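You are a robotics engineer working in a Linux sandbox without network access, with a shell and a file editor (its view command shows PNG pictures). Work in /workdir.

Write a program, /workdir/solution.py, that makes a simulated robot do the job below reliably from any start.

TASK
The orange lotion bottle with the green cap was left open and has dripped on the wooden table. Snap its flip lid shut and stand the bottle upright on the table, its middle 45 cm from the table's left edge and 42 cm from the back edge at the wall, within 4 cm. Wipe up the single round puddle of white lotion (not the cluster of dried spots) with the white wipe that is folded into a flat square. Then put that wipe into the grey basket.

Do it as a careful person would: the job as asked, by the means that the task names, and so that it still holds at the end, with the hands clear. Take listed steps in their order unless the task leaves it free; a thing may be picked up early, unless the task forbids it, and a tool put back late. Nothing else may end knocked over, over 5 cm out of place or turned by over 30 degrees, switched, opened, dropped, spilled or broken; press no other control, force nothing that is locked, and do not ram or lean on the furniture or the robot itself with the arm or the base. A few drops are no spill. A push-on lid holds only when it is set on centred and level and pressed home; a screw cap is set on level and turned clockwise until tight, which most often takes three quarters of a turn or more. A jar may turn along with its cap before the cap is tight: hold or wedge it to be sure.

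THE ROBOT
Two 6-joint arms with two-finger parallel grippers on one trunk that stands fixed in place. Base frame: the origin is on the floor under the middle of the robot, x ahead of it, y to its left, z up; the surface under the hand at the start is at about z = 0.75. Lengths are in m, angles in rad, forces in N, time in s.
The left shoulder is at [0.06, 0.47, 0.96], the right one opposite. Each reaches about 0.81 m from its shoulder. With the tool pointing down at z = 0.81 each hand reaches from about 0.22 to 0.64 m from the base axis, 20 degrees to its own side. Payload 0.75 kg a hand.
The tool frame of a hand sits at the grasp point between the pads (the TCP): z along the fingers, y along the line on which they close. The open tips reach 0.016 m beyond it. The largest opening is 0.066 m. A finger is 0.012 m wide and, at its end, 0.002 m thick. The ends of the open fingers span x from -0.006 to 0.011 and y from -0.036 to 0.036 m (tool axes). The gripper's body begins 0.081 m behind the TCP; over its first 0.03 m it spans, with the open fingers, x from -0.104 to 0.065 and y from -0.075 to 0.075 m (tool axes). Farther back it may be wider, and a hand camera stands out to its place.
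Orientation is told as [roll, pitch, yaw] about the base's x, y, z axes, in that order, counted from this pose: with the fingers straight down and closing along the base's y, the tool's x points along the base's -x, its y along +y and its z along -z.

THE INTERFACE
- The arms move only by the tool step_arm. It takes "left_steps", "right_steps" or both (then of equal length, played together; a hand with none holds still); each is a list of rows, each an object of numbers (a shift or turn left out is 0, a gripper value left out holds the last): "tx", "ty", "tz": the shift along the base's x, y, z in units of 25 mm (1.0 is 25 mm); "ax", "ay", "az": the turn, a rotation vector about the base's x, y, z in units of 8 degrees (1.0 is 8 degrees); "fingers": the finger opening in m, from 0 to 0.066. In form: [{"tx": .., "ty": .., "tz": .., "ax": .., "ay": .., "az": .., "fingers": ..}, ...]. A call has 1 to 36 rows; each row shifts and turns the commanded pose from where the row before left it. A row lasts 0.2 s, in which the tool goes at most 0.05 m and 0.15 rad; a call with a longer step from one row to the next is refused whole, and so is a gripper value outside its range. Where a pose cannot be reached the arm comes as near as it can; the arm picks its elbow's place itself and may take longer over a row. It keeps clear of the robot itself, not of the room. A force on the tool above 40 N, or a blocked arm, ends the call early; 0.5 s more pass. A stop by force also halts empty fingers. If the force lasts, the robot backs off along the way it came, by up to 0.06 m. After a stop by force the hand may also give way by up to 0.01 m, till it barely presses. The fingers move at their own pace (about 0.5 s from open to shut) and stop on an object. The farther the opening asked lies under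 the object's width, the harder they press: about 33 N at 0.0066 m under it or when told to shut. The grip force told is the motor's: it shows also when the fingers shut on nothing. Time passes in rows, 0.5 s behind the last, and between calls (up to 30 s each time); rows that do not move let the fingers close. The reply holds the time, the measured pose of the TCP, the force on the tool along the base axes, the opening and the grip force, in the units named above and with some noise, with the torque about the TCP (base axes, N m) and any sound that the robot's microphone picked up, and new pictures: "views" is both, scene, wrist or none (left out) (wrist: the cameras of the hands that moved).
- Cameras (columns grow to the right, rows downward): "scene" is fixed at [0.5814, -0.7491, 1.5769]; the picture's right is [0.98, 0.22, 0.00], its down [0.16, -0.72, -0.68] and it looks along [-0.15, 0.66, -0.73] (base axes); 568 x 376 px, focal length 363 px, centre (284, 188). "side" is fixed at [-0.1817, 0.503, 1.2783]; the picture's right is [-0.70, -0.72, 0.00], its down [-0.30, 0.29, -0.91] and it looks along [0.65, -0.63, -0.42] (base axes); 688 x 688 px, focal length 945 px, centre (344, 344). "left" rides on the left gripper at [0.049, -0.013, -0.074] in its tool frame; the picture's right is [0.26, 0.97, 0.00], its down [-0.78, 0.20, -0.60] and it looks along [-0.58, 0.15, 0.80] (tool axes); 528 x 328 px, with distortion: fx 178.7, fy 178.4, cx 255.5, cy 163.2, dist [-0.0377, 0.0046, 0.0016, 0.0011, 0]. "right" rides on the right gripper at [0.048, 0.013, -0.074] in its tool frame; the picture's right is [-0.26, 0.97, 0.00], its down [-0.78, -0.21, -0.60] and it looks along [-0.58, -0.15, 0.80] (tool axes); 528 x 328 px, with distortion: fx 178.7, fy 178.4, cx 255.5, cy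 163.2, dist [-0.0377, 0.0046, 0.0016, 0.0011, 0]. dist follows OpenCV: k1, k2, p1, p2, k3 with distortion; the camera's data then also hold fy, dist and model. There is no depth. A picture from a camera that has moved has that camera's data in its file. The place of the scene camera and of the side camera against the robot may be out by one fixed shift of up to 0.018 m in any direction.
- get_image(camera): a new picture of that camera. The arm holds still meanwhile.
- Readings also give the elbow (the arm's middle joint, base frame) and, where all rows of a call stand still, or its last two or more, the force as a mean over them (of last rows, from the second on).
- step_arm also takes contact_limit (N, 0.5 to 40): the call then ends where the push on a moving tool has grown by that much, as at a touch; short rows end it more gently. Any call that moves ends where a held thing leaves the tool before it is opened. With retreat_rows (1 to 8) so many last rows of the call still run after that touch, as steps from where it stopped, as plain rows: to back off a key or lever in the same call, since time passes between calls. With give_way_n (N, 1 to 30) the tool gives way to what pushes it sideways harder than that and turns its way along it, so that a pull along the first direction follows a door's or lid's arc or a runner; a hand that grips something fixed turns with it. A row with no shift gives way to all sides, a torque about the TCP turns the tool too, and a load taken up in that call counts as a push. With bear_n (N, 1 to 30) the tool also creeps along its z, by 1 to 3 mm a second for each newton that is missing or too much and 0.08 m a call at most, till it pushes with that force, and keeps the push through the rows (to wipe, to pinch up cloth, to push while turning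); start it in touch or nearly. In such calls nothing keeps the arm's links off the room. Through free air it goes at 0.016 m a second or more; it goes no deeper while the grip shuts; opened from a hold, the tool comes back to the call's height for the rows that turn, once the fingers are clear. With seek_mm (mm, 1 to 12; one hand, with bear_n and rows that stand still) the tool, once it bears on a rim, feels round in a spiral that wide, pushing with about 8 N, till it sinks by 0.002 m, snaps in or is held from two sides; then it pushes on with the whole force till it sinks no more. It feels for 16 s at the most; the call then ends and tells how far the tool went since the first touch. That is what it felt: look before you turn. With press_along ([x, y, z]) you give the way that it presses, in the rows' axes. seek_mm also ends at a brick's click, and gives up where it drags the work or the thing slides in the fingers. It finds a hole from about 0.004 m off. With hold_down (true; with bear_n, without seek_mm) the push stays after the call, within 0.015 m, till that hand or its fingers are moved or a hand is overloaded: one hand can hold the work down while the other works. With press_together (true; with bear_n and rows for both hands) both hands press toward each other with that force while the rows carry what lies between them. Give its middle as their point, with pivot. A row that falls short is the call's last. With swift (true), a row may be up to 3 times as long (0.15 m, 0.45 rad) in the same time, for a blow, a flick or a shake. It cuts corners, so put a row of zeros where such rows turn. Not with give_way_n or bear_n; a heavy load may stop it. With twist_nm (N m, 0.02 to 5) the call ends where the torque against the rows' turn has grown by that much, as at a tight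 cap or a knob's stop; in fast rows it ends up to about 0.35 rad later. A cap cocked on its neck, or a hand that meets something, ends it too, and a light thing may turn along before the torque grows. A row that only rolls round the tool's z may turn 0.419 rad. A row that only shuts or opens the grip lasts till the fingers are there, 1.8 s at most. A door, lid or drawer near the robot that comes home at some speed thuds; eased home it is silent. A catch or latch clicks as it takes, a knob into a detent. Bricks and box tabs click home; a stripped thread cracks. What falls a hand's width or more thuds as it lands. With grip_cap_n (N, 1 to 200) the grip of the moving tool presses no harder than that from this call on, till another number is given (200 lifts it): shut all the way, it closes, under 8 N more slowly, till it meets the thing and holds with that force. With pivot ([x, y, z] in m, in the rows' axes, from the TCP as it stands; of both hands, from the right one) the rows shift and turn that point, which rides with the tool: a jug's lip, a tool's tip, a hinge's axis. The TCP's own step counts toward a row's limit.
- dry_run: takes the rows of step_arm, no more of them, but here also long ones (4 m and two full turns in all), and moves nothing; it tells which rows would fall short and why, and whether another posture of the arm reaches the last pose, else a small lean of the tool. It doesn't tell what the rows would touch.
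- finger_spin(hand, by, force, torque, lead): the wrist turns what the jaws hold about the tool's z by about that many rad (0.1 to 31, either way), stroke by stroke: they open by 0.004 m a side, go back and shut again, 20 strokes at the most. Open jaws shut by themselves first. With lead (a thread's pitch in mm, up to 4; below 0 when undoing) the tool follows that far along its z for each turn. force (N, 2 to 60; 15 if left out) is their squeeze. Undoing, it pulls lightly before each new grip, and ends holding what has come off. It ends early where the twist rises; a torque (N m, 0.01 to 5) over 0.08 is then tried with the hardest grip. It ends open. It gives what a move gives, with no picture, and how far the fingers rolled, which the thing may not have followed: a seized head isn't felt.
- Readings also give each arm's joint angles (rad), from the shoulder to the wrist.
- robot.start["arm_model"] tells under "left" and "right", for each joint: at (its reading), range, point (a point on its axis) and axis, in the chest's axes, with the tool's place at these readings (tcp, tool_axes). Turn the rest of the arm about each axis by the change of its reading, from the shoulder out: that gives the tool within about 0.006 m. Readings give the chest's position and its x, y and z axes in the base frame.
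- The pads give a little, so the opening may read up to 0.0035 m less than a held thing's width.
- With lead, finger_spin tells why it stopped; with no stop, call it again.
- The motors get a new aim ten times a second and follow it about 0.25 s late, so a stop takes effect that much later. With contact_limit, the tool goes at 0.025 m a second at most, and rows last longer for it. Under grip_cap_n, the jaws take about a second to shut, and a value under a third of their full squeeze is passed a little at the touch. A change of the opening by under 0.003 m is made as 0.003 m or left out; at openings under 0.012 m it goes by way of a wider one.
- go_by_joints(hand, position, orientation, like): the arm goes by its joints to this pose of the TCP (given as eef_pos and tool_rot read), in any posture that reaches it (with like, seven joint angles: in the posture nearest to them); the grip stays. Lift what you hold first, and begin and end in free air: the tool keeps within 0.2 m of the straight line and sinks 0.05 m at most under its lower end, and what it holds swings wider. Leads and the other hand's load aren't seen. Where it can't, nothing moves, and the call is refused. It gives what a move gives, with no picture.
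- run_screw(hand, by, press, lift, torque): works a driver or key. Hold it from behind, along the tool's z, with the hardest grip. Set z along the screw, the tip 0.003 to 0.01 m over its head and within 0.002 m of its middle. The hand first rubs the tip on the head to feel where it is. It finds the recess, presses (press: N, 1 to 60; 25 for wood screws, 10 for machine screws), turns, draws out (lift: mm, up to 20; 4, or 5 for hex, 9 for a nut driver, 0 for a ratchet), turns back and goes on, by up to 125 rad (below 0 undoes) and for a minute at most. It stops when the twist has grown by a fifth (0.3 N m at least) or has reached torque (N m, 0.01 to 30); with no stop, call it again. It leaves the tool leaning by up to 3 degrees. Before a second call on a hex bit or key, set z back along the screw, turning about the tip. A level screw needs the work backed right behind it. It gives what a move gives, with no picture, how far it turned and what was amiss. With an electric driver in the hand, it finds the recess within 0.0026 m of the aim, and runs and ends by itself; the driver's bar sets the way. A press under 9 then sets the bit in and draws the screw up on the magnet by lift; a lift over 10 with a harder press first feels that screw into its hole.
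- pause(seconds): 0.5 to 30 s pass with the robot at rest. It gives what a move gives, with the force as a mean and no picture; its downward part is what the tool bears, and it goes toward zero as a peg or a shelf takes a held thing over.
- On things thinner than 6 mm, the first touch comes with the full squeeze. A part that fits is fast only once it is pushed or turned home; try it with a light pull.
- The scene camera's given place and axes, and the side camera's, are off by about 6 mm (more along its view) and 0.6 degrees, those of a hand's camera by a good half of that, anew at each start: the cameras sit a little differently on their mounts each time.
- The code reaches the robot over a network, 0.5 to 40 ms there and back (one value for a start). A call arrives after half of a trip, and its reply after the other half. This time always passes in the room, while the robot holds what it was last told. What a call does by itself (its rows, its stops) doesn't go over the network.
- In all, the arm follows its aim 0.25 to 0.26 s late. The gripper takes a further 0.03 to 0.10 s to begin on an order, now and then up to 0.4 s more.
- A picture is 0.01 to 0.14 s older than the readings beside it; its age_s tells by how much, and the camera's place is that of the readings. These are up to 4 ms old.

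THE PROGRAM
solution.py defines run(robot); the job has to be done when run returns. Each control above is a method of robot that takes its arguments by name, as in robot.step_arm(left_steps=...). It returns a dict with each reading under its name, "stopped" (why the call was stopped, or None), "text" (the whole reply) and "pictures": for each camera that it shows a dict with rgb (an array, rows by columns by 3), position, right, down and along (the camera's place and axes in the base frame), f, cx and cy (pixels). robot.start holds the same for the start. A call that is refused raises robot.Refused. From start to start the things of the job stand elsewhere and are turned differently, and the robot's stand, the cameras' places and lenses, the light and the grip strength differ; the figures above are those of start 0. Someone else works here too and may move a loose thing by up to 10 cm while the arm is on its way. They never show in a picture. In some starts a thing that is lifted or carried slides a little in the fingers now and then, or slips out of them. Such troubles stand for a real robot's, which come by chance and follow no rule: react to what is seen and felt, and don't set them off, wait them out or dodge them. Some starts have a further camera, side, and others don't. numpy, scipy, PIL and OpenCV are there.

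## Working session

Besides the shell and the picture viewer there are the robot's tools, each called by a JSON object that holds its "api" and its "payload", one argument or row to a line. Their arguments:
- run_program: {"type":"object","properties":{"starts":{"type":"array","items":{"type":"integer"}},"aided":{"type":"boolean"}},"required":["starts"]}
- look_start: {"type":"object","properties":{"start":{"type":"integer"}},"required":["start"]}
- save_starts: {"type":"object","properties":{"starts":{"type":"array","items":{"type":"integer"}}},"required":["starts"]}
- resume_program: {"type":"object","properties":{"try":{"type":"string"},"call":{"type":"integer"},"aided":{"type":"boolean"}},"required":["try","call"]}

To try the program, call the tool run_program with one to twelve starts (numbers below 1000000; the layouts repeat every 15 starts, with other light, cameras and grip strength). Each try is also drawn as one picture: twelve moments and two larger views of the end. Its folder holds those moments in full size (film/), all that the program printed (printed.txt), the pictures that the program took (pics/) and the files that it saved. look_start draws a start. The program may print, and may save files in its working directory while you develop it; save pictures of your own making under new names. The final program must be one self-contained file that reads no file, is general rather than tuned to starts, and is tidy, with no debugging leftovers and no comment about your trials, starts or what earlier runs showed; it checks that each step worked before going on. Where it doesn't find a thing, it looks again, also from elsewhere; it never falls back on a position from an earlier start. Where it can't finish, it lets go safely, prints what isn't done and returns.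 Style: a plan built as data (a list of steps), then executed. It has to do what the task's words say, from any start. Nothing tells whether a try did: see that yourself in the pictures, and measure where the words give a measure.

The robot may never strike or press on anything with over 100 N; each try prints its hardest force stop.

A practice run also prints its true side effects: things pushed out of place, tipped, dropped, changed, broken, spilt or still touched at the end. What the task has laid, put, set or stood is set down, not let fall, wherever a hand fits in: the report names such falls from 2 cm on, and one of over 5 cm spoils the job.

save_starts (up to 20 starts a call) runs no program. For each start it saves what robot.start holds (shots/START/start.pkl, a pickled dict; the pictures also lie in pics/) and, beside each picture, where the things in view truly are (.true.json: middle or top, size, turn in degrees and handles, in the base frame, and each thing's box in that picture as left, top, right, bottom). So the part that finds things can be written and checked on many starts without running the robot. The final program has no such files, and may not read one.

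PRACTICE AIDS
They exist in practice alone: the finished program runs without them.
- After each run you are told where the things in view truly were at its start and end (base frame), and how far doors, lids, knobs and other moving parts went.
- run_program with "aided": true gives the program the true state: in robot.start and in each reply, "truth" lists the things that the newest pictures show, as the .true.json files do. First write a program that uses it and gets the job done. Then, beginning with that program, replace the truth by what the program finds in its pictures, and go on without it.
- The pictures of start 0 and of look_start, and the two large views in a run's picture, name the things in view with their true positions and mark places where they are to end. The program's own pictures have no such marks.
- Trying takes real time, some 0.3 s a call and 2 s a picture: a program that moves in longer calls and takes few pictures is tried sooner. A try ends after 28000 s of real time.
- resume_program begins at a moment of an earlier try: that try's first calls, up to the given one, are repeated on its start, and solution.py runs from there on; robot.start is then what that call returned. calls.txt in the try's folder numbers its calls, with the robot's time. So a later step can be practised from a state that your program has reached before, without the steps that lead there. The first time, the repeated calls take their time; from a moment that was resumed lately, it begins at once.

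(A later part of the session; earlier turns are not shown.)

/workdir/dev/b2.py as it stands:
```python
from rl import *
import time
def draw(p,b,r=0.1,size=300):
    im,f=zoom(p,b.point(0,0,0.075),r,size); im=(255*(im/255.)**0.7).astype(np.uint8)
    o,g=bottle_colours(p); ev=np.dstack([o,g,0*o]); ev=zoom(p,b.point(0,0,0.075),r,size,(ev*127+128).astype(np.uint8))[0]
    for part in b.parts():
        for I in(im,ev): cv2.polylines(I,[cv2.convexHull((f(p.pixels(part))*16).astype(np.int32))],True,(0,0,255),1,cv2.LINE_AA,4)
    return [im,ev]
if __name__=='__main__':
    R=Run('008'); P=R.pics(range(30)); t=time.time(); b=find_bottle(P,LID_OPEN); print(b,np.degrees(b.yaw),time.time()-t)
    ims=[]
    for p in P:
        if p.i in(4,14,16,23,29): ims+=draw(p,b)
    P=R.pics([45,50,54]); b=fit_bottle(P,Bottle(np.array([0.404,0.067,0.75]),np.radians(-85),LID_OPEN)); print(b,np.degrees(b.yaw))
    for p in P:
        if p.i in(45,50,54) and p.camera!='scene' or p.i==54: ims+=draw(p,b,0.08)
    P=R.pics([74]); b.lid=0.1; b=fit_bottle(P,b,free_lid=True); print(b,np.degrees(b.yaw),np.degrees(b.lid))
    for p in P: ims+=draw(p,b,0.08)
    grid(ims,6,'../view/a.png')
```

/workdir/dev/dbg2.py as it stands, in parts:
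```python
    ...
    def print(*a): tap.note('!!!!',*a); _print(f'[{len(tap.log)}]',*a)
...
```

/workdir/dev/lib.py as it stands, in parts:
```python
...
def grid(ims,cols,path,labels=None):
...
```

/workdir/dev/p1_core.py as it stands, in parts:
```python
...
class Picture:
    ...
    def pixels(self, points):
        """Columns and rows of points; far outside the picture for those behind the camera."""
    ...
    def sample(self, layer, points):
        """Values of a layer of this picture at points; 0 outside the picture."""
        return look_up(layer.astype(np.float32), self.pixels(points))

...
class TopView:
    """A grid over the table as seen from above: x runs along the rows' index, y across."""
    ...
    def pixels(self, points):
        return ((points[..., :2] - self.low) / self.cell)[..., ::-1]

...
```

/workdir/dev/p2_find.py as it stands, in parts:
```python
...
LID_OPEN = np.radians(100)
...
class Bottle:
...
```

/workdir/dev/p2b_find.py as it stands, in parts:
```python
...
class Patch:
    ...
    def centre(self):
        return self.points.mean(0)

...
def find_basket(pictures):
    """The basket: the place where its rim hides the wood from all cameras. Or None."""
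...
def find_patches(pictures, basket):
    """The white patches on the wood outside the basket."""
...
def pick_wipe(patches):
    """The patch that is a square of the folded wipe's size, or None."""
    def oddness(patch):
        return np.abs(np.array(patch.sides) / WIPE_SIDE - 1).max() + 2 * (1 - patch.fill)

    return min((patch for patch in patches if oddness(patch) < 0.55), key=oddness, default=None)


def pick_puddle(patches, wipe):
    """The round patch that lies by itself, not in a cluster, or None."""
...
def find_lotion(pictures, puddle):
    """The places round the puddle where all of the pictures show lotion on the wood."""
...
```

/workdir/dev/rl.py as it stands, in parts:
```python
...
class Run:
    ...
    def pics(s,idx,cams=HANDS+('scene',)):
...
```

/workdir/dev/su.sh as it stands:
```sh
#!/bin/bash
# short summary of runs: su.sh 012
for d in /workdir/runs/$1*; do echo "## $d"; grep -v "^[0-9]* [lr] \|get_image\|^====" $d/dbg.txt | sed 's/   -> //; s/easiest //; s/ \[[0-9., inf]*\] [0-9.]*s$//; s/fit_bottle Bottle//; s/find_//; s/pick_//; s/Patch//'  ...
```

{"api": "run_program", "payload": {
  "starts": [0,1,4,5,7,10],
  "aided": true
}}

```text
start 0: the program ran to its end; ended at 137 s after 87 calls; force stops 0; side effects: wipe folded is still touched; wipe folded was laid on the spill, not wiped over it; picture: runs/012_start0/film.png
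truly, at the start (base frame, m): hand lotion flip lid middle [0.344, 0.146, 0.891], turned to 100.0 degrees (shut 0.0, open 150.0); hand lotion bottle middle [0.337, 0.165, 0.809], turned -161.0 degrees; wooden table top [0.498, -0.08, 0.75], turned -90.0 degrees; folded wet wipe middle [0.339, 0.012, 0.752], its own corners [[0.306, 0.05, 0.75], [0.305, 0.05, 0.75], [0.306, 0.049, 0.751], [0.307, 0.05, 0.751]], 27% lying open; plastic basket middle [0.557, -0.286, 0.788], turned -96.0 degrees; hand lotion cap middle [0.337, 0.165, 0.868], turned -161.0 degrees; crumpled wet wipe middle [0.486, -0.21, 0.762], its own corners [[0.425, -0.165, 0.779], [0.448, -0.244, 0.753], [0.516, -0.268, 0.771], [0.516, -0.17, 0.753]], 53% lying open; fresh wet wipe middle [0.519, -0.33, 0.76], its own corners [[0.446, -0.303, 0.76], [0.442, -0.34, 0.76], [0.591, -0.356, 0.76], [0.595, -0.319, 0.76]], 66% lying open; pack of wet wipes middle [0.519, -0.331, 0.759]; elbow rub flip lid middle [0.751, 0.221, 0.893], turned to -0.0 degrees (shut 0.0, open 150.0); elbow rub cap middle [0.751, 0.221, 0.88], turned -94.0 degrees; night lotion flip lid middle [0.755, 0.299, 0.893], turned to -0.0 degrees (shut 0.0, open 150.0); night lotion cap middle [0.755, 0.3, 0.88], turned -86.0 degrees
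truly, at the end (base frame, m): hand lotion flip lid middle [0.58, 0.098, 0.88], turned to -0.0 degrees (shut 0.0, open 150.0); hand lotion bottle middle [0.579, 0.098, 0.809], turned 123.0 degrees; wooden table top [0.498, -0.08, 0.75], turned -90.0 degrees; folded wet wipe middle [0.34, 0.011, 0.815], its own corners [[0.316, 0.024, 0.785], [0.323, 0.025, 0.792], [0.318, 0.021, 0.803], [0.32, 0.027, 0.806]], 13% lying open; plastic basket middle [0.557, -0.286, 0.788], turned -96.0 degrees; hand lotion cap middle [0.579, 0.098, 0.868], turned 123.0 degrees; crumpled wet wipe middle [0.486, -0.21, 0.762], its own corners [[0.425, -0.165, 0.779], [0.448, -0.244, 0.753], [0.516, -0.268, 0.771], [0.516, -0.17, 0.753]], 53% lying open; pack of wet wipes middle [0.519, -0.331, 0.759]; fresh wet wipe middle [0.519, -0.33, 0.76], its own corners [[0.446, -0.303, 0.76], [0.442, -0.34, 0.76], [0.591, -0.356, 0.76], [0.595, -0.319, 0.76]], 66% lying open; foot talc cap middle [0.774, 0.066, 0.849], turned -93.0 degrees; foot talc flip lid middle [0.774, 0.066, 0.862], turned to -0.0 degrees (shut 0.0, open 150.0); foot talc bottle middle [0.774, 0.066, 0.8], turned -93.0 degrees
truly, parts that move: hand lotion flip lid turns from 0 (shut) to 150 (open) degrees: 100 at the start, -0 to 100.1 on the way, -0 at the end; elbow rub flip lid turns from 0 (shut) to 150 (open) degrees: -0 at the start, -0 to -0 on the way, -0 at the end; night lotion flip lid turns from 0 (shut) to 150 (open) degrees: -0 at the start, -0 to -0 on the way, -0 at the end; spray bottle trigger turns from 0 (shut) to 20 (open) degrees: -0 at the start, -0 to -0 on the way, -0 at the end; foot talc flip lid turns from 0 (shut) to 150 (open) degrees: -0 at the start, -0 to -0 on the way, -0 at the end
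[88] wipe up the puddle: there is no clear way to reach the puddle
[88] wipe up the puddle: there is no clear way to reach the puddle
[88] wipe up the puddle: there is no clear way to reach the puddle
[88] Not done: wipe up the puddle; put the wipe into the basket; take the hands away

start 1: the program ran to its end; ended at 237 s after 142 calls; force stops 0; side effects: wipe folded is still touched; picture: runs/012_start1/film.png
truly, at the start (base frame, m): hand lotion flip lid middle [0.367, 0.093, 0.891], turned to 100.0 degrees (shut 0.0, open 150.0); hand lotion bottle middle [0.38, 0.108, 0.809], turned 138.0 degrees; wooden table top [0.498, -0.13, 0.75], turned -90.0 degrees; folded wet wipe middle [0.339, -0.038, 0.752], its own corners [[0.306, 0.0, 0.75], [0.305, 0.0, 0.75], [0.306, -0.001, 0.751], [0.307, 0.0, 0.751]], 27% lying open; plastic basket middle [0.569, -0.287, 0.788], turned -13.0 degrees; hand lotion cap middle [0.38, 0.108, 0.868], turned 138.0 degrees; crumpled wet wipe middle [0.486, -0.349, 0.762], its own corners [[0.434, -0.405, 0.779], [0.515, -0.39, 0.753], [0.546, -0.326, 0.772], [0.449, -0.315, 0.753]], 54% lying open; pack of wet wipes middle [0.609, -0.33, 0.759]; fresh wet wipe middle [0.608, -0.33, 0.76], its own corners [[0.573, -0.399, 0.76], [0.61, -0.407, 0.76], [0.643, -0.261, 0.76], [0.606, -0.253, 0.76]], 66% lying open
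truly, at the end (base frame, m): hand lotion flip lid middle [0.576, 0.047, 0.88], turned to -0.0 degrees (shut 0.0, open 150.0); hand lotion bottle middle [0.576, 0.047, 0.809], turned 124.0 degrees; wooden table top [0.498, -0.13, 0.75], turned -90.0 degrees; folded wet wipe middle [0.272, -0.035, 0.871], its own corners [[0.265, -0.028, 0.847], [0.258, -0.023, 0.861], [0.262, -0.019, 0.86], [0.269, -0.009, 0.862]], 9% lying open; plastic basket middle [0.569, -0.287, 0.788], turned -13.0 degrees; hand lotion cap middle [0.576, 0.047, 0.868], turned 124.0 degrees; crumpled wet wipe middle [0.486, -0.349, 0.762], its own corners [[0.434, -0.405, 0.779], [0.515, -0.39, 0.753], [0.546, -0.326, 0.772], [0.449, -0.315, 0.753]], 54% lying open
truly, parts that move: hand lotion flip lid turns from 0 (shut) to 150 (open) degrees: 100 at the start, -0 to 100.1 on the way, -0 at the end; foot talc flip lid turns from 0 (shut) to 150 (open) degrees: -0 at the start, -0 to -0 on the way, -0 at the end; night lotion flip lid turns from 0 (shut) to 150 (open) degrees: -0 at the start, -0 to -0 on the way, -0 at the end; elbow rub flip lid turns from 0 (shut) to 150 (open) degrees: -0 at the start, -0 to -0 on the way, -0 at the end
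[109] wipe up the puddle: there is still lotion on the table
[126] wipe up the puddle: there is still lotion on the table
[143] wipe up the puddle: there is still lotion on the table
[143] Not done: wipe up the puddle; put the wipe into the basket; take the hands away

start 4: the program ran to its end; ended at 248 s after 152 calls; force stops 2, the hardest at 40 N; side effects: wipe folded is still touched; picture: runs/012_start4/film.png
truly, at the start (base frame, m): hand lotion flip lid middle [0.484, 0.124, 0.891], turned to 100.0 degrees (shut 0.0, open 150.0); hand lotion bottle middle [0.465, 0.117, 0.809], turned -69.0 degrees; wooden table top [0.498, -0.08, 0.75], turned -90.0 degrees; folded wet wipe middle [0.339, 0.012, 0.752], its own corners [[0.306, 0.05, 0.75], [0.305, 0.05, 0.75], [0.306, 0.049, 0.751], [0.307, 0.05, 0.751]], 27% lying open; plastic basket middle [0.653, -0.189, 0.788], turned -57.0 degrees; hand lotion cap middle [0.465, 0.117, 0.868], turned -69.0 degrees; crumpled wet wipe middle [0.55, -0.175, 0.762], its own corners [[0.474, -0.178, 0.779], [0.542, -0.224, 0.753], [0.61, -0.201, 0.771], [0.548, -0.125, 0.753]], 54% lying open; elbow rub flip lid middle [0.751, 0.221, 0.893], turned to -0.0 degrees (shut 0.0, open 150.0); elbow rub cap middle [0.751, 0.221, 0.88], turned -94.0 degrees; fresh wet wipe middle [0.65, -0.247, 0.76], its own corners [[0.577, -0.272, 0.76], [0.597, -0.303, 0.76], [0.724, -0.222, 0.76], [0.703, -0.191, 0.76]], 67% lying open; pack of wet wipes middle [0.651, -0.248, 0.759]; night lotion flip lid middle [0.755, 0.299, 0.893], turned to -0.0 degrees (shut 0.0, open 150.0); night lotion cap middle [0.755, 0.3, 0.88], turned -86.0 degrees
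truly, at the end (base frame, m): hand lotion flip lid middle [0.571, 0.096, 0.88], turned to -0.0 degrees (shut 0.0, open 150.0); hand lotion bottle middle [0.571, 0.096, 0.809], turned -55.0 degrees; wooden table top [0.498, -0.08, 0.75], turned -90.0 degrees; folded wet wipe middle [0.271, 0.014, 0.866], its own corners [[0.267, 0.023, 0.843], [0.266, 0.033, 0.858], [0.271, 0.035, 0.86], [0.273, 0.037, 0.861]], 9% lying open; plastic basket middle [0.653, -0.189, 0.788], turned -57.0 degrees; hand lotion cap middle [0.571, 0.096, 0.868], turned -55.0 degrees; crumpled wet wipe middle [0.55, -0.175, 0.762], its own corners [[0.474, -0.178, 0.779], [0.542, -0.224, 0.753], [0.61, -0.201, 0.771], [0.548, -0.125, 0.753]], 54% lying open
truly, parts that move: hand lotion flip lid turns from 0 (shut) to 150 (open) degrees: 100 at the start, -0 to 100.1 on the way, -0 at the end; elbow rub flip lid turns from 0 (shut) to 150 (open) degrees: -0 at the start, -0 to -0 on the way, -0 at the end; night lotion flip lid turns from 0 (shut) to 150 (open) degrees: -0 at the start, -0 to -0 on the way, -0 at the end; spray bottle trigger turns from 0 (shut) to 20 (open) degrees: -0 at the start, -0 to -0 on the way, -0 at the end; foot talc flip lid turns from 0 (shut) to 150 (open) degrees: -0 at the start, -0 to -0 on the way, -0 at the end
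[119] wipe up the puddle: there is still lotion on the table
[136] wipe up the puddle: there is still lotion on the table
[153] wipe up the puddle: there is still lotion on the table
[153] Not done: wipe up the puddle; put the wipe into the basket; take the hands away

start 5: the program ran to its end; ended at 263 s after 158 calls; force stops 0; side effects: wipe folded is still touched; picture: runs/012_start5/film.png
truly, at the start (base frame, m): hand lotion flip lid middle [0.363, 0.097, 0.891], turned to 100.0 degrees (shut 0.0, open 150.0); hand lotion bottle middle [0.355, 0.079, 0.809], turned -25.0 degrees; wooden table top [0.497, -0.18, 0.75], turned -90.0 degrees; folded wet wipe middle [0.339, -0.088, 0.752], its own corners [[0.306, -0.05, 0.75], [0.305, -0.05, 0.75], [0.306, -0.051, 0.751], [0.307, -0.051, 0.751]], 27% lying open; plastic basket middle [0.724, -0.344, 0.788], turned -85.0 degrees; hand lotion cap middle [0.355, 0.079, 0.868], turned -25.0 degrees; crumpled wet wipe middle [0.639, -0.285, 0.762], its own corners [[0.57, -0.253, 0.779], [0.61, -0.326, 0.753], [0.68, -0.335, 0.771], [0.66, -0.239, 0.753]], 54% lying open; elbow rub flip lid middle [0.751, 0.121, 0.893], turned to -0.0 degrees (shut 0.0, open 150.0); elbow rub cap middle [0.751, 0.121, 0.88], turned -94.0 degrees; night lotion flip lid middle [0.755, 0.199, 0.893], turned to -0.0 degrees (shut 0.0, open 150.0); night lotion cap middle [0.755, 0.199, 0.88], turned -86.0 degrees
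truly, at the end (base frame, m): hand lotion flip lid middle [0.574, 0.013, 0.88], turned to -0.0 degrees (shut 0.0, open 150.0); hand lotion bottle middle [0.574, 0.014, 0.809], turned -22.0 degrees; wooden table top [0.497, -0.18, 0.75], turned -90.0 degrees; folded wet wipe middle [0.279, -0.081, 0.872], its own corners [[0.273, -0.08, 0.852], [0.275, -0.069, 0.852], [0.27, -0.063, 0.858], [0.273, -0.055, 0.867]], 9% lying open; plastic basket middle [0.724, -0.344, 0.788], turned -85.0 degrees; hand lotion cap middle [0.574, 0.014, 0.868], turned -22.0 degrees; crumpled wet wipe middle [0.639, -0.285, 0.762], its own corners [[0.57, -0.253, 0.779], [0.61, -0.326, 0.753], [0.68, -0.335, 0.771], [0.66, -0.239, 0.753]], 54% lying open
truly, parts that move: hand lotion flip lid turns from 0 (shut) to 150 (open) degrees: 100 at the start, -0 to 100.1 on the way, -0 at the end; elbow rub flip lid turns from 0 (shut) to 150 (open) degrees: -0 at the start, -0 to -0 on the way, -0 at the end; night lotion flip lid turns from 0 (shut) to 150 (open) degrees: -0 at the start, -0 to -0 on the way, -0 at the end; foot talc flip lid turns from 0 (shut) to 150 (open) degrees: -0 at the start, -0 to -0 on the way, -0 at the end
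[95] pick up the folded wipe: the wipe is not in the fingers
[126] wipe up the puddle: there is still lotion on the table
[142] wipe up the puddle: there is still lotion on the table
[159] wipe up the puddle: there is still lotion on the table
[159] Not done: wipe up the puddle; put the wipe into the basket; take the hands away

start 7: the program ran to its end; ended at 294 s after 178 calls; force stops 0; side effects: wipe folded is still touched; picture: runs/012_start7/film.png
truly, at the start (base frame, m): hand lotion flip lid middle [0.307, 0.187, 0.891], turned to 100.0 degrees (shut 0.0, open 150.0); hand lotion bottle middle [0.325, 0.178, 0.809], turned 65.0 degrees; wooden table top [0.498, -0.08, 0.75], turned -90.0 degrees; folded wet wipe middle [0.339, 0.012, 0.752], its own corners [[0.306, 0.05, 0.75], [0.305, 0.05, 0.75], [0.306, 0.049, 0.751], [0.307, 0.05, 0.751]], 27% lying open; plastic basket middle [0.679, -0.207, 0.788], turned -142.0 degrees; hand lotion cap middle [0.325, 0.178, 0.868], turned 65.0 degrees; fresh wet wipe middle [0.621, -0.209, 0.76], its own corners [[0.59, -0.139, 0.76], [0.56, -0.161, 0.76], [0.652, -0.28, 0.76], [0.681, -0.257, 0.76]], 67% lying open; pack of wet wipes middle [0.62, -0.21, 0.759]; night lotion flip lid middle [0.755, 0.299, 0.893], turned to -0.0 degrees (shut 0.0, open 150.0); elbow rub flip lid middle [0.751, 0.221, 0.893], turned to -0.0 degrees (shut 0.0, open 150.0); night lotion cap middle [0.755, 0.3, 0.88], turned -86.0 degrees; elbow rub cap middle [0.751, 0.221, 0.88], turned -94.0 degrees; crumpled wet wipe middle [0.685, -0.103, 0.762], its own corners [[0.675, -0.028, 0.779], [0.635, -0.099, 0.753], [0.664, -0.164, 0.772], [0.734, -0.097, 0.753]], 53% lying open
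truly, at the end (base frame, m): hand lotion flip lid middle [0.577, 0.098, 0.88], turned to -0.0 degrees (shut 0.0, open 150.0); hand lotion bottle middle [0.577, 0.098, 0.809], turned 123.0 degrees; wooden table top [0.498, -0.08, 0.75], turned -90.0 degrees; folded wet wipe middle [0.274, 0.013, 0.874], its own corners [[0.262, 0.022, 0.85], [0.261, 0.02, 0.855], [0.256, 0.025, 0.864], [0.276, 0.039, 0.871]], 8% lying open; plastic basket middle [0.679, -0.207, 0.788], turned -142.0 degrees; hand lotion cap middle [0.577, 0.098, 0.868], turned 123.0 degrees; fresh wet wipe middle [0.621, -0.209, 0.76], its own corners [[0.59, -0.139, 0.76], [0.56, -0.161, 0.76], [0.652, -0.28, 0.76], [0.681, -0.257, 0.76]], 67% lying open; pack of wet wipes middle [0.62, -0.21, 0.759]; crumpled wet wipe middle [0.685, -0.103, 0.762], its own corners [[0.675, -0.028, 0.779], [0.635, -0.099, 0.753], [0.664, -0.164, 0.772], [0.734, -0.097, 0.753]], 53% lying open
truly, parts that move: hand lotion flip lid turns from 0 (shut) to 150 (open) degrees: 100 at the start, -0 to 100 on the way, -0 at the end; night lotion flip lid turns from 0 (shut) to 150 (open) degrees: -0 at the start, -0 to -0 on the way, -0 at the end; elbow rub flip lid turns from 0 (shut) to 150 (open) degrees: -0 at the start, -0 to -0 on the way, -0 at the end; spray bottle trigger turns from 0 (shut) to 20 (open) degrees: -0 at the start, -0 to -0 on the way, -0 at the end; foot talc flip lid turns from 0 (shut) to 150 (open) degrees: -0 at the start, -0 to -0 on the way, -0 at the end
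[94] pick up the folded wipe: the wipe is not in the fingers
[110] pick up the folded wipe: the wipe is not in the fingers
[144] wipe up the puddle: there is still lotion on the table
[162] wipe up the puddle: there is still lotion on the table
[179] wipe up the puddle: there is still lotion on the table
[179] Not done: wipe up the puddle; put the wipe into the basket; take the hands away

start 10: the program ran to its end; ended at 283 s after 166 calls; force stops 0; side effects: wipe folded is still touched; picture: runs/012_start10/film.png
truly, at the start (base frame, m): hand lotion flip lid middle [0.299, 0.068, 0.891], turned to 100.0 degrees (shut 0.0, open 150.0); hand lotion bottle middle [0.319, 0.066, 0.809], turned 85.0 degrees; wooden table top [0.497, -0.13, 0.75], turned -90.0 degrees; folded wet wipe middle [0.339, -0.038, 0.752], its own corners [[0.306, 0.0, 0.75], [0.305, 0.0, 0.75], [0.306, -0.001, 0.751], [0.307, -0.001, 0.751]], 27% lying open; plastic basket middle [0.506, -0.286, 0.788], turned -175.0 degrees; hand lotion cap middle [0.319, 0.066, 0.868], turned 85.0 degrees; fresh wet wipe middle [0.455, -0.257, 0.76], its own corners [[0.467, -0.181, 0.76], [0.43, -0.184, 0.76], [0.444, -0.334, 0.76], [0.481, -0.33, 0.76]], 66% lying open; pack of wet wipes middle [0.454, -0.258, 0.759]; crumpled wet wipe middle [0.566, -0.201, 0.762], its own corners [[0.598, -0.132, 0.779], [0.525, -0.171, 0.753], [0.516, -0.242, 0.771], [0.611, -0.222, 0.753]], 54% lying open; elbow rub flip lid middle [0.751, 0.171, 0.893], turned to -0.0 degrees (shut 0.0, open 150.0); elbow rub cap middle [0.751, 0.171, 0.88], turned -94.0 degrees
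truly, at the end (base frame, m): hand lotion flip lid middle [0.581, 0.048, 0.88], turned to -0.0 degrees (shut 0.0, open 150.0); hand lotion bottle middle [0.581, 0.048, 0.809], turned 120.0 degrees; wooden table top [0.497, -0.13, 0.75], turned -90.0 degrees; folded wet wipe middle [0.274, -0.032, 0.872], its own corners [[0.255, -0.031, 0.853], [0.266, -0.02, 0.864], [0.265, -0.02, 0.865], [0.271, -0.009, 0.877]], 7% lying open; plastic basket middle [0.506, -0.286, 0.788], turned -175.0 degrees; hand lotion cap middle [0.581, 0.048, 0.868], turned 120.0 degrees; fresh wet wipe middle [0.455, -0.257, 0.76], its own corners [[0.467, -0.181, 0.76], [0.43, -0.184, 0.76], [0.444, -0.334, 0.76], [0.481, -0.33, 0.76]], 66% lying open; pack of wet wipes middle [0.454, -0.258, 0.759]; crumpled wet wipe middle [0.566, -0.201, 0.762], its own corners [[0.598, -0.132, 0.779], [0.525, -0.171, 0.753], [0.516, -0.242, 0.771], [0.611, -0.222, 0.753]], 54% lying open
truly, parts that move: hand lotion flip lid turns from 0 (shut) to 150 (open) degrees: 100 at the start, -0 to 100 on the way, -0 at the end; elbow rub flip lid turns from 0 (shut) to 150 (open) degrees: -0 at the start, -0 to -0 on the way, -0 at the end; foot talc flip lid turns from 0 (shut) to 150 (open) degrees: -0 at the start, -0 to -0 on the way, -0 at the end; night lotion flip lid turns from 0 (shut) to 150 (open) degrees: -0 at the start, -0 to -0 on the way, -0 at the end; spray bottle trigger turns from 0 (shut) to 20 (open) degrees: -0 at the start, -0 to -0 on the way, -0 at the end
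[84] pick up the folded wipe: the wipe is not in the fingers
[98] pick up the folded wipe: the wipe is not in the fingers
[133] wipe up the puddle: there is still lotion on the table
[150] wipe up the puddle: there is still lotion on the table
[167] wipe up the puddle: there is still lotion on the table
[167] Not done: wipe up the puddle; put the wipe into the basket; take the hands away
```

```bash
cd /workdir/dev; ./su.sh 012 | cut -c1-1300; cat > w3.py <<'E'
from rl import *
ims=[];lab=[]
for name in sys.argv[1:]:
    R=Run(name); P0=R.pics(range(24)); B=find_basket(P0); pa=find_patches(P0,B); w=pick_wipe(pa); pu=pick_puddle(pa,w)
    V=TopView(pu.centre[:2]-0.08,pu.centre[:2]+0.08,0.0008)
    idx=[i for i,r in enumerate(R.L) if i>60 and r.get('kw',{}).get('views')=='wrist' and 'right_steps' in r['kw'] and 0.87<r['right_eef_pos'][2]<0.92 and r['right_gripper_width']>0.0003 and r['right_gripper_width']<0.01][:2]
    P=R.pics(idx); L=find_lotion(P,pu)
    for p in P:
        im=np.dstack([p.sample(p.rgb[...,k],V.points) for k in range(3)]); im=(255*(im/255)**0.7).astype(np.uint8); ims.append(im[::-1,::-1].copy()); lab.append(f'{name[4:]} {p.i}')
        y=p.sample(p.yellow,V.points)/np.median(p.yellow[p.wood>0]); y=np.dstack([np.clip(y*200,0,255).astype(np.uint8)]*3)
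        uv=np.rint(V.pixels(L)).astype(int); y[uv[:,1],uv[:,0]]=(255,0,0); ims.append(y[::-1,::-1]); lab.append('')
grid(ims,8,'../view/a.png',lab)
E
python w3.py 012_start1 012_start4 012_start5 012_start7 012_start10
```

```text
## /workdir/runs/012_start0
goal [0.5871 0.1001 0.75  ];([0.3428 0.1663] yaw -159 lid 100 m 0.73);basket Box([ 0.565 -0.29 ] 174);wipe ([0.3467 0.0097] [0.082 0.087] 0.91);puddle ([0.8006 0.0712] [0.062 0.079] 0.68);take the bottle 1 0.0;([0.3423 0.1667] yaw -158 lid 100 m 0.75);([0.3421 0.1671] yaw -158 lid 100 m 0.73);carry the bottle 1 0.0;([0.3346 0.0992] yaw 80 lid 100 m 0.87);([0.3322 0.1052] yaw 86 lid 0 m 0.90);carry the bottle 1 0.0;([0.5877 0.0989] yaw 122 lid 0 m 0.87);take the wipe 6 0.1;wipe ([0.3468 0.01  ] [0.082 0.086] 0.90);reach the puddle 25 inf;!!!! wipe up the puddle: there is no clear way to reach the puddle;reach the puddle 25 inf;!!!! wipe up the puddle: there is no clear way to reach the puddle;reach the puddle 25 inf;!!!! wipe up the puddle: there is no clear way to reach the puddle;!!!! Not done: wipe up the puddle; put the wipe into the basket; take the hands away;cal [7, 6] calls 88 t 137.0;

## /workdir/runs/012_start1
goal [0.5817 0.0461 0.75  ];([0.3842 0.1055] yaw 134 lid 100 m 0.80);basket Box([ 0.57 -0.29] 78);wipe ([ 0.3451 -0.0432] [0.081 0.084] 0.92);puddle ([ 0.2833 -0.1831] [0.056 0.074] 0.79);take the bottle 3 0.0;([0.3853 0.1037] yaw 137 lid 100 m 0.73);([0.3839 0.1042] yaw 137 lid 100 m 0.71);carry the bottle 1 0.0;([0.3345 0.0594] yaw 90 lid 100 m 0.92);([0.3375 0.0794] yaw 106 lid 23 m 0.94);carry the bottle 1 0.0;([0.5807 0.0437] yaw 124 lid 0 m 0.75);take the wipe 1 0.03;wipe ([ 0.3457 -0.0428] [0.079 0.081] 0.93);reach the puddle 1 0.03;reach the puddle 1 0.03;lotion 42 pts;!!!! wipe up the puddle: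 there is still lotion on the table;reach the puddle 1 0.03;reach the puddle 1 0.03;lotion 49 pts;!!!! wipe up the puddle: there is still lotion on the table;reach the puddle 1 0.03;reach the puddle 1 0.03;lotion 45 pts;!!!! wipe up the puddle: there is still lotion on the table;!!!! Not done: wipe up the puddle; put the wipe into the basket; take the hands away;cal [7, 6] calls 143 t 237.4;

## /workdir/runs/012_start10
goal [0.5767 0.0539 0.75  ];([0.3163 0.0705] yaw 87 lid 100 m 0.78);basket Box([ 0.505 -0.28 ] 96);wipe ([ 0.339  -0.0357] [0.081 0.081] 0.93);puddle ([ 0.2786 -0.1752] [0.056 0.076] 0.77);take the bottle 1 0.0;([0.3172 0.0704] yaw 90 lid 100 m 0.83);([0.3174 0.0717] yaw 89 lid 100 m 0.82);carry the bottle 1 0.0;([0.3313 0.0555] yaw 76 lid 100 m 0.94);([0.3306 0.0556] yaw 84 lid 3 m 0.95);carry the bottle 1 0.0;([0.58   0.0533] yaw 122 lid 0 m 0.86);take the wipe 1 0.08;wipe ([ 0.3393 -0.0356] [0.08 0.08] 0.93);!!!! pick up the folded wipe: the wipe is not in the fingers;take the wipe 1 0.08;wipe ([ 0.3356 -0.0426] [0.08  0.084] 0.89);!!!! pick up the folded wipe: the wipe is not in the fingers;take the wipe 3 0.03;wipe ([ 0.3141 -0.0321] [0.081 0.081] 0.91);take the wipe 1 0.03;wipe ([ 0.3142 -0.0315] [0.081 0.082] 0.91);reach the puddle 1 0.03;reach the puddle 1 0.03;lotion 64 pts;!!!! wipe up the puddle: there is still lotion on the table;reach the puddle 1 0.03;reach the puddle 1 0.03;lotion 67 pts;!!!! wipe up the puddle: there is still lotion on the table;reach the puddle 1 0.03;reach the puddle 1 0.03;lotion 61 pts;!!!! wipe up the puddle: there is still lotion on the table;!!!! Not done: wipe up the puddle; put the wipe into the basket; take the hands away;cal [7, 6] call

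## /workdir/runs/012_start4
goal [0.5705 0.0933 0.75  ];([0.4624 0.1142] yaw -71 lid 100 m 0.70);basket Box([ 0.645 -0.19 ] 30);wipe ([0.3365 0.0086] [0.08  0.082] 0.94);puddle ([ 0.2741 -0.13  ] [0.056 0.074] 0.77);take the bottle 1 0.0;([0.463  0.1154] yaw -71 lid 100 m 0.77);([0.4632 0.1153] yaw -71 lid 100 m 0.73);carry the bottle 1 0.0;([0.326  0.1061] yaw -98 lid 100 m 0.80);([0.3306 0.1133] yaw -108 lid 0 m 0.77);carry the bottle 1 0.0;([0.5689 0.0941] yaw -60 lid 0 m 0.83);take the wipe 6 0.05;wipe ([0.3366 0.0097] [0.081 0.082] 0.92);reach the puddle 1 0.03;reach the puddle 1 0.03;lotion 31 pts;!!!! wipe up the puddle: there is still lotion on the table;reach the puddle 3 0.04;reach the puddle 1 0.03;lotion 42 pts;!!!! wipe up the puddle: there is still lotion on the table;reach the puddle 3 0.04;reach the puddle 1 0.03;lotion 42 pts;!!!! wipe up the puddle: there is still lotion on the table;!!!! Not done: wipe up the puddle; put the wipe into the basket; take the hands away;cal [7, 6] calls 153 t 248.1;

112 r t=179 n=15 [277.1 -88.  771.3] stopped in row 8 (right hand): the force on the tool passed its limit at 40 N (the readings are from after the stop); the commanded pose is now the measured one'] 
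113 r t=181 n=16 [ 295.5 -165.7  770.9] stopped in row 8 (right hand): the force on the tool passed its limit at 40 N (the readings are from after the stop); the commanded pose is now the measured one
## /workdir/runs/012_start5
goal [0.5716 0.0073 0.75  ];([0.3514 0.0834] yaw -27 lid 100 m 0.75);basket Box([ 0.73 -0.33] 6);wipe ([ 0.3402 -0.0867] [0.081 0.082] 0.94);puddle ([ 0.2807 -0.2269] [0.056 0.072] 0.79);take the bottle 1 0.0;([0.3518 0.0824] yaw -21 lid 100 m 0.76);([0.3518 0.0834] yaw -21 lid 100 m 0.75);carry the bottle 1 0.0;([0.327  0.0375] yaw -93 lid 100 m 0.82);([0.3308 0.0406] yaw -94 lid 0 m 0.80);carry the bottle 20 0.17;([0.5724 0.0215] yaw -22 lid 0 m 0.82);take the wipe 1 0.03;wipe ([ 0.3394 -0.0874] [0.08 0.08] 0.94);!!!! pick up the folded wipe: the wipe is not in the fingers;take the wipe 1 0.03;wipe ([ 0.3364 -0.0927] [0.08 0.08] 0.94);reach the puddle 1 0.03;reach the puddle 1 0.03;lotion 64 pts;!!!! wipe up the puddle: there is still lotion on the table;reach the puddle 1 0.03;reach the puddle 1 0.03;lotion 69 pts;!!!! wipe up the puddle: there is still lotion on the table;reach the puddle 1 0.03;reach the puddle 1 0.03;lotion 62 pts;!!!! wipe up the puddle: there is still lotion on the table;!!!! Not done: wipe up the puddle; put the wipe into the basket; take the hands away;cal [7, 6] calls 159 t 263.3;

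## /workdir/runs/012_start7
goal [0.5718 0.102  0.75  ];([0.3193 0.1811] yaw 67 lid 100 m 0.77);basket Box([ 0.675 -0.205] 129);wipe ([0.3368 0.0141] [0.08  0.084] 0.92);puddle ([ 0.2767 -0.1254] [0.056 0.074] 0.77);take the bottle 1 0.0;([0.3201 0.1786] yaw 70 lid 100 m 0.83);([0.3199 0.1794] yaw 64 lid 100 m 0.80);carry the bottle 1 0.0;([0.3314 0.116 ] yaw 75 lid 100 m 0.84);([0.3326 0.1175] yaw 73 lid 0 m 0.80);carry the bottle 1 0.0;([0.573  0.1006] yaw 125 lid 0 m 0.86);take the wipe 6 0.07;wipe ([0.3366 0.0131] [0.08  0.081] 0.91);!!!! pick up the folded wipe: the wipe is not in the fingers;take the wipe 6 0.06;wipe ([0.3314 0.0045] [0.08  0.082] 0.90);!!!! pick up the folded wipe: the wipe is not in the fingers;take the wipe 6 0.05;wipe ([0.3301 0.0029] [0.08  0.082] 0.90);reach the puddle 1 0.03;reach the puddle 1 0.03;lotion 32 pts;!!!! wipe up the puddle: there is still lotion on the table;reach the puddle 5 0.03;reach the puddle 1 0.03;lotion 34 pts;!!!! wipe up the puddle: there is still lotion on the table;reach the puddle 3 0.08;reach the puddle 1 0.03;lotion 41 pts;!!!! wipe up the puddle: there is still lotion on the table;!!!! Not done: wipe up the puddle; put the wipe into the basket; take the hands away;cal [7, 6] calls 179 t 294.4;
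```

View /workdir/view/a.png

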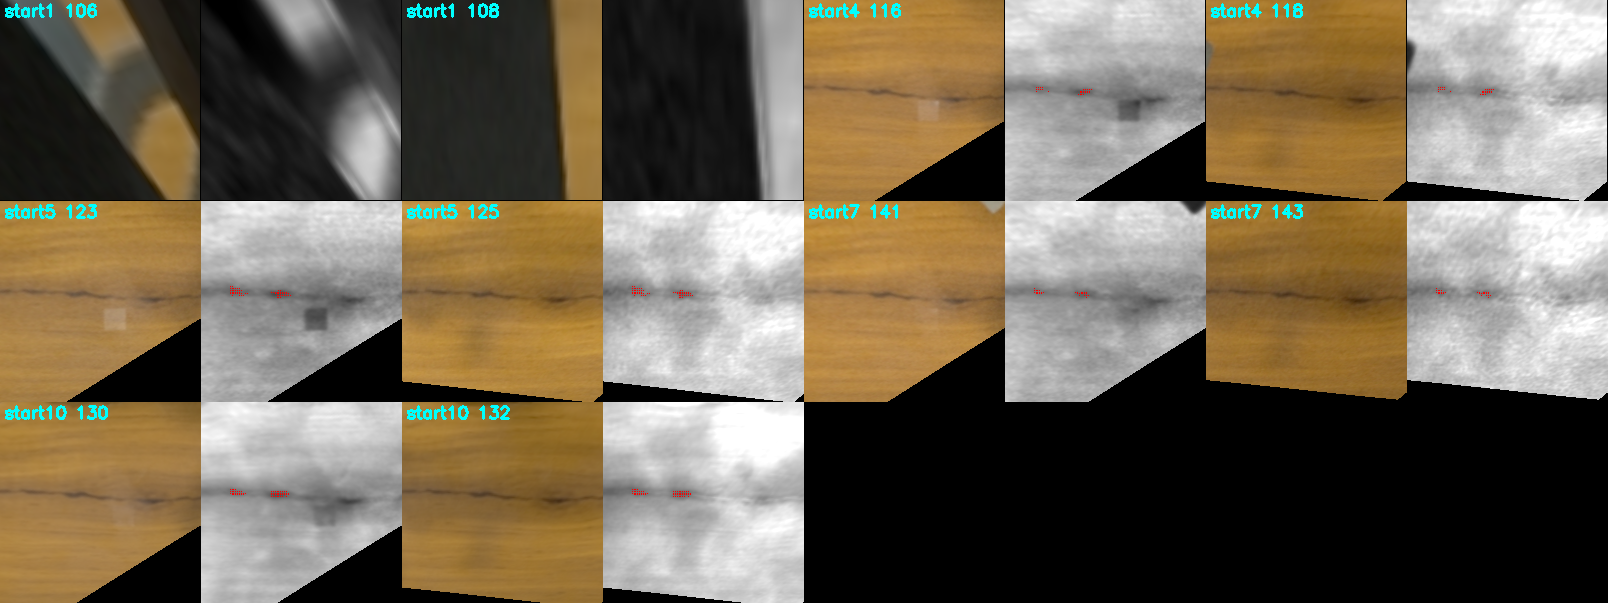

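```bash
cd /workdir/dev; for s in 10 7 5 1 4 0; do echo "## $s"; grep -B1 -A2 "n=8 .*bear_n': 4" ../runs/012_start$s/dbg.txt | sed 's/ q \[[^]]*\]//; s/## bottle.*wipe/wipe/; s/basket.*//; s/ roll/ r/; s/ yaw [0-9.-]*//; s/{.*}//' | cut -c1-140 | grep -v "^--"; done; grep "^1\(0[5-9]\|1[0-4]\) " ../runs/012_start4/dbg.txt | sed 's/## bottle.*//' | cut -c1-130
```

```text
## 10
79 r t=122 n=1 [339.6 -34.9 778.6] tilt 7.8 r -0.1 F [-3.0, -2.8, -4.6] w 0.0496 0.0  
80 r t=124 n=8 [345.4 -29.9 772.3] tilt 9.4 r 0.2 F [-10.1, -14.8, 5.0] w 0.0496 0.1  
81 r t=125 n=3 [346.9 -28.9 767.6] tilt 9.4 r -0.1 F [-10.1, -14.4, 5.8] w 0.0 25.8   wipe [0.339, -0.037, 0.752]  0.758 
82 r t=127 n=7 [337.4 -37.9 814.8] tilt 6.3 r -0.3 F [-0.4, -1.8, -9.1] w 0.0 26.3   wipe [0.335, -0.044, 0.752]  0.758 
93 r t=143 n=1 [335.4 -42.8 776.6] tilt 8.0 r 0.0 F [-1.5, -2.9, -2.1] w 0.05 0.1  
94 r t=145 n=8 [339.4 -36.6 768.2] tilt 9.4 r 0.2 F [-9.4, -14.7, 6.3] w 0.05 0.0   wipe [0.335, -0.044, 0.752]  0.76 
95 r t=148 n=3 [343.2 -32.8 767.1] tilt 10.1 r 0.0 F [-4.0, -7.4, 9.0] w 0.0 25.4   wipe [0.32, -0.023, 0.752]  0.759 
96 r t=150 n=8 [330.5 -49.5 813.8] tilt 5.5 r -0.2 F [-3.2, -1.9, -10.2] w 0.0 25.4   wipe [0.314, -0.034, 0.752]  0.759 
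107 r t=166 n=4 [312.6 -32.3 777.9] tilt 8.2 r -0.2 F [2.4, 3.7, 4.8] w 0.05 0.1  
108 r t=168 n=8 [313.5 -31.6 767.4] tilt 8.3 r -0.3 F [-5.4, -9.0, 12.0] w 0.05 0.1   wipe [0.315, -0.032, 0.752]  0.761 
109 r t=174 n=3 [315.1 -30.9 767.2] tilt 8.3 r -0.0 F [-2.8, -3.7, 10.8] w 0.003 9.0   wipe [0.315, -0.032, 0.755]  0.772 
110 r t=176 n=7 [311.8 -33.2 824.7] tilt 7.1 r -0.5 F [-1.4, -2.2, -8.8] w 0.0026 8.3   wipe [0.312, -0.035, 0.81]  0.831 
## 7
89 r t=131 n=1 [334.5  11.4 776. ] tilt 15.8 r 0.2 F [-4.5, -9.6, -3.7] w 0.0505 0.0  
90 r t=133 n=8 [339.3  20.5 771.3] tilt 17.0 r 0.4 F [-7.2, -13.3, 4.4] w 0.0505 0.1  
91 r t=134 n=3 [340.8  21.5 766.1] tilt 17.2 r 0.2 F [-9.9, -18.0, 6.5] w 0.0 23.9   wipe [0.339, 0.013, 0.752]  0.758 
92 r t=136 n=8 [331.9   5.  810.2] tilt 13.5 r -0.5 F [4.3, 8.8, -7.5] w 0.0 23.2   wipe [0.334, 0.004, 0.752]  0.758 
105 r t=154 n=1 [328.4   2.4 774.8] tilt 15.8 r 0.2 F [6.8, 12.7, -8.8] w 0.0499 0.0  
106 r t=156 n=8 [333.8   7.7 773.5] tilt 17.0 r 0.4 F [-9.4, -15.2, 5.2] w 0.0499 0.1  
107 r t=157 n=3 [335.1   8.9 768.4] tilt 17.1 r 0.2 F [-8.8, -15.8, 5.0] w 0.0 21.7  
108 r t=159 n=7 [331.    3.6 816.4] tilt 14.4 r -0.3 F [1.5, -0.1, -7.9] w 0.0 22.1   wipe [0.333, 0.001, 0.752]  0.758 
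117 r t=173 n=1 [328.6   1.5 776.4] tilt 16.4 r 0.1 F [-10.0, -16.8, 2.8] w 0.0495 0.1  
118 r t=175 n=8 [333.5   6.6 765.9] tilt 16.7 r 0.3 F [-8.3, -15.2, 11.1] w 0.0495 0.3   wipe [0.336, 0.006, 0.752]  0.759 
119 r t=181 n=3 [335.8   8.5 766.4] tilt 16.9 r 0.8 F [-3.7, -6.2, 8.4] w 0.0025 6.9   wipe [0.337, 0.007, 0.754]  0.774 
120 r t=183 n=8 [324.8  -3.  820. ] tilt 14.2 r -0.7 F [-0.2, -2.1, -10.2] w 0.0025 7.1   wipe [0.327, -0.006, 0.803]  0.828 
## 5
90 r t=130 n=1 [340.4 -87.8 777. ] tilt 8.1 r -0.0 F [-2.6, -5.0, -5.5] w 0.0498 0.0  
91 r t=132 n=8 [343.7 -82.1 772.2] tilt 9.2 r 0.2 F [-7.4, -11.4, 4.9] w 0.0498 0.1  
92 r t=133 n=3 [345.  -80.2 767.5] tilt 9.2 r 0.2 F [-7.9, -10.2, 7.2] w 0.0 20.5   wipe [0.34, -0.087, 0.752]  0.758 
93 r t=135 n=7 [336.4 -90.9 817.2] tilt 6.7 r -0.2 F [-0.5, -2.1, -8.8] w 0.0 19.6   wipe [0.335, -0.093, 0.752]  0.758 
101 r t=148 n=4 [335.8 -94.1 777.3] tilt 8.0 r -0.0 F [-8.6, -9.2, 5.6] w 0.0498 0.1  
102 r t=150 n=8 [339.  -90.9 767. ] tilt 8.5 r 0.1 F [-8.1, -9.5, 11.1] w 0.0498 0.0   wipe [0.337, -0.09, 0.752]  0.759 
103 r t=156 n=3 [341.1 -89.4 766.8] tilt 9.1 r 0.0 F [-2.5, -5.0, 9.6] w 0.003 3.2   wipe [0.34, -0.091, 0.754]  0.77 
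104 r t=158 n=7 [333.8 -95.6 828.3] tilt 7.1 r -0.1 F [0.9, -1.7, -8.3] w 0.003 3.3   wipe [0.333, -0.098, 0.811]  0.832 
## 1
83 r t=123 n=1 [346.  -44.  777.3] tilt 7.8 r -0.1 F [-9.5, -13.3, 2.6] w 0.0501 0.2  
84 r t=126 n=8 [348.2 -40.4 768.6] tilt 8.2 r -0.0 F [-9.0, -11.8, 10.1] w 0.0501 0.1   wipe [0.341, -0.034, 0.752]  0.759 
85 r t=128 n=3 [350.4 -40.  768.6] tilt 8.5 r -0.2 F [-5.3, -8.4, 9.8] w 0.0021 33.0   wipe [0.343, -0.035, 0.754]  0.771 
86 r t=130 n=7 [344.1 -45.1 823. ] tilt 6.9 r -0.3 F [0.7, -0.6, -8.9] w 0.0021 32.8   wipe [0.337, -0.041, 0.804]  0.825 
## 4
91 r t=132 n=1 [335.2   9.1 778.5] tilt 16.0 r -0.0 F [6.0, 14.1, -2.2] w 0.0499 0.1  
92 r t=134 n=8 [339.1  14.2 771.4] tilt 16.8 r 0.2 F [-8.1, -13.5, 6.6] w 0.0499 0.0   wipe [0.341, 0.015, 0.752]  0.759 
93 r t=140 n=3 [342.9  18.6 771.3] tilt 17.7 r 0.3 F [-5.3, -8.7, 7.3] w 0.0029 6.0   wipe [0.345, 0.018, 0.754]  0.768 
94 r t=142 n=7 [331.    2.2 809.2] tilt 13.5 r -0.8 F [2.7, 4.7, -6.8] w 0.0029 6.5   wipe [0.333, 0.001, 0.789]  0.805 
## 0
83 r t=126 n=4 [345.1   8.5 777.6] tilt 16.6 r 0.2 F [0.9, 1.2, 5.3] w 0.05 0.1  
84 r t=128 n=8 [346.2   9.8 771.6] tilt 16.7 r 0.1 F [-6.8, -12.2, 8.5] w 0.05 0.1   wipe [0.34, 0.014, 0.752]  0.76 
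85 r t=134 n=3 [347.3  11.5 771.1] tilt 16.9 r 0.3 F [-3.7, -5.6, 9.4] w 0.003 4.1   wipe [0.341, 0.015, 0.755]  0.774 
86 r t=136 n=7 [342.5   4.3 821.4] tilt 14.6 r -0.4 F [-0.9, -3.7, -8.9] w 0.0027 3.5   wipe [0.337, 0.007, 0.801]  0.826 
105 r t=165 n=6 [289.3 -87.6 824.5] tilt 7.3 yaw 48.4 roll 0.0 q [-3. 44. 15.] F [-2.5, -3.4, -9.4] w 0.0029 6.4   
106 r t=166 n=2 [252.  -67.2 827.1] tilt 8.4 yaw 48.1 roll -0.3 q [-6. 43. 23.] F [7.4, 16.0, -3.6] w 0.0029 6.1   
107 r t=168 n=5 [250.2 -69.  781.5] tilt 8.6 yaw 48.2 roll 0.2 q [-5. 35. 23.] F [2.0, 5.0, 5.8] w 0.0029 6.3   
108 r t=168 n=1 [251.3 -71.9 775.7] tilt 7.9 yaw 47.9 roll -0.0 q [-5. 35. 23.] F [-6.6, -14.5, 3.5] w 0.0029 6.4   
109 r t=170 n=5 [251.5 -71.4 770.8] tilt 7.5 yaw 47.9 roll -0.1 q [-5. 35. 23.] F [-5.8, -10.9, 8.4] w 0.0029 6.2 {'bear_n': 3}  
110 r t=173 n=15 [ 257.5 -173.3  770. ] tilt 10.2 yaw 47.8 roll 0.6 q [-4. 20. 14.] F [4.7, 15.9, 11.5] w 0.0026 6.3 {'bear_n': 3}
111 r t=177 n=15 [263.2 -88.6 769.9] tilt 7.9 yaw 47.4 roll 0.1 q [-5. 33. 21.] F [-5.7, -15.8, 8.0] w 0.0029 6.4 {'bear_n': 3}  
112 r t=179 n=15 [277.1 -88.  771.3] tilt 8.7 yaw 47.9 roll 0.7 q [-4. 33. 17.] F [-6.5, -11.3, 1.3] w 0.0029 6.2 {'bear_n': 3} ['
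113 r t=181 n=16 [ 295.5 -165.7  770.9] tilt 10.1 yaw 47.9 roll 0.7 q [-1. 24.  7.] F [6.7, 14.3, 0.4] w 0.0026 6.7 {'bear_n': 3} 
114 r t=183 n=7 [ 293.3 -171.4  827. ] tilt 7.2 yaw 47.5 roll 0.1 q [-2. 37.  8.] F [-0.5, -3.7, -10.5] w 0.0029 6.6   
```

```bash
cd /workdir/dev; cat > w4.py <<'E'
from rl import *
import b2
ims=[];lab=[]
for name,c in(('012_start4',(0.274,-0.13)),('012_start5',(0.281,-0.227)),('012_start1',(0.283,-0.183))):
    R=Run(name); c=np.array(c)
    V=TopView(c-0.08,c+0.08,0.0008)
    idx=[i for i,r in enumerate(R.L) if i>60 and r.get('kw',{}).get('views')=='wrist' and 'right_steps' in r['kw'] and 0.87<r['right_eef_pos'][2]<0.92 and r['right_gripper_width']>0.0003 and r['right_gripper_width']<0.01][::2]
    for p in R.pics([8],('right',))+R.pics(idx):
        im=np.dstack([p.sample(p.rgb[...,k],V.points) for k in range(3)]); im=(255*(im/255)**0.7).astype(np.uint8); ims.append(im[::-1,::-1].copy()); lab.append(f'{name[4:]} {p.i}')
        y=p.sample(p.yellow,V.points)/np.median(p.yellow[p.wood>0]); y=np.dstack([np.clip(y*200,0,255).astype(np.uint8)]*3); ims.append(y[::-1,::-1]); lab.append('')
R=Run('012_start1'); idx=[i for i,r in enumerate(R.L) if 30<i<80 and r.get('kw',{}).get('views')=='wrist' and 'right_steps' in r['kw']]; print(idx)
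b=Bottle(np.array([0.3345,0.0594,0.75]),np.radians(90),LID_OPEN)
for p in R.pics(idx):
    if p.i==idx[-1]: b.lid=0
    ims+=b2.draw(p,b,0.08,200); lab+=[p.i,'']
ims+=b2.draw(p,Bottle(np.array([0.3375,0.0794,0.75]),np.radians(106),np.radians(23)),0.08,200); lab+=['','']
grid(ims,8,'../view/a.png',lab)
E
python w4.py; grep -o "^[0-9]* \|## bottle.* wipe\|lid [0-9.-]*$\|click" ../runs/012_start1/dbg.txt | tr '\n' ' ' | sed 's/## bottle//g; s/ wipe//g' | cut -c1-1500 | tail -c 900
```

```text
[48, 53, 64]
59, 0.811] 84.0 1 lid 100.0 46  47   [0.326, 0.059, 0.811] 84.0 1 lid 100.0 48  49   [0.326, 0.058, 0.812] 84.0 1 lid 100.0 50  51   [0.326, 0.058, 0.811] 84.0 1 lid 100.0 52  53    54   [0.326, 0.058, 0.811] 84.0 1 lid 100.1 55   [0.327, 0.059, 0.811] 84.0 1 lid 99.1 56   [0.327, 0.059, 0.811] 84.0 2 lid 63.5 57   [0.327, 0.058, 0.811] 84.0 2 lid 27.5 58   [0.327, 0.058, 0.811] 84.0 2 lid 10.0 59   [0.327, 0.058, 0.811] 84.0 2 lid 9.9 60   [0.327, 0.058, 0.811] 84.0 2 lid 9.7 61  click  [0.327, 0.058, 0.81] 84.0 3 lid -0.0 62  63  64    65  66   [0.327, 0.058, 0.81] 84.0 2 lid -0.0   67   [0.325, 0.059, 0.827] 84.0 2 lid -0.0 68   [0.573, 0.051, 0.827] 124.0 2 lid -0.0 69   [0.576, 0.051, 0.83] 125.0 2 lid -0.0 70   [0.576, 0.05, 0.82] 125.0 2 lid -0.0 71   [0.575, 0.05, 0.811] 124.0 3 lid -0.0 72   [0.576, 0.047, 0.809] 124.0 0 lid -0.0 73  74    75  76  77    78  79    80  81  82  83
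```

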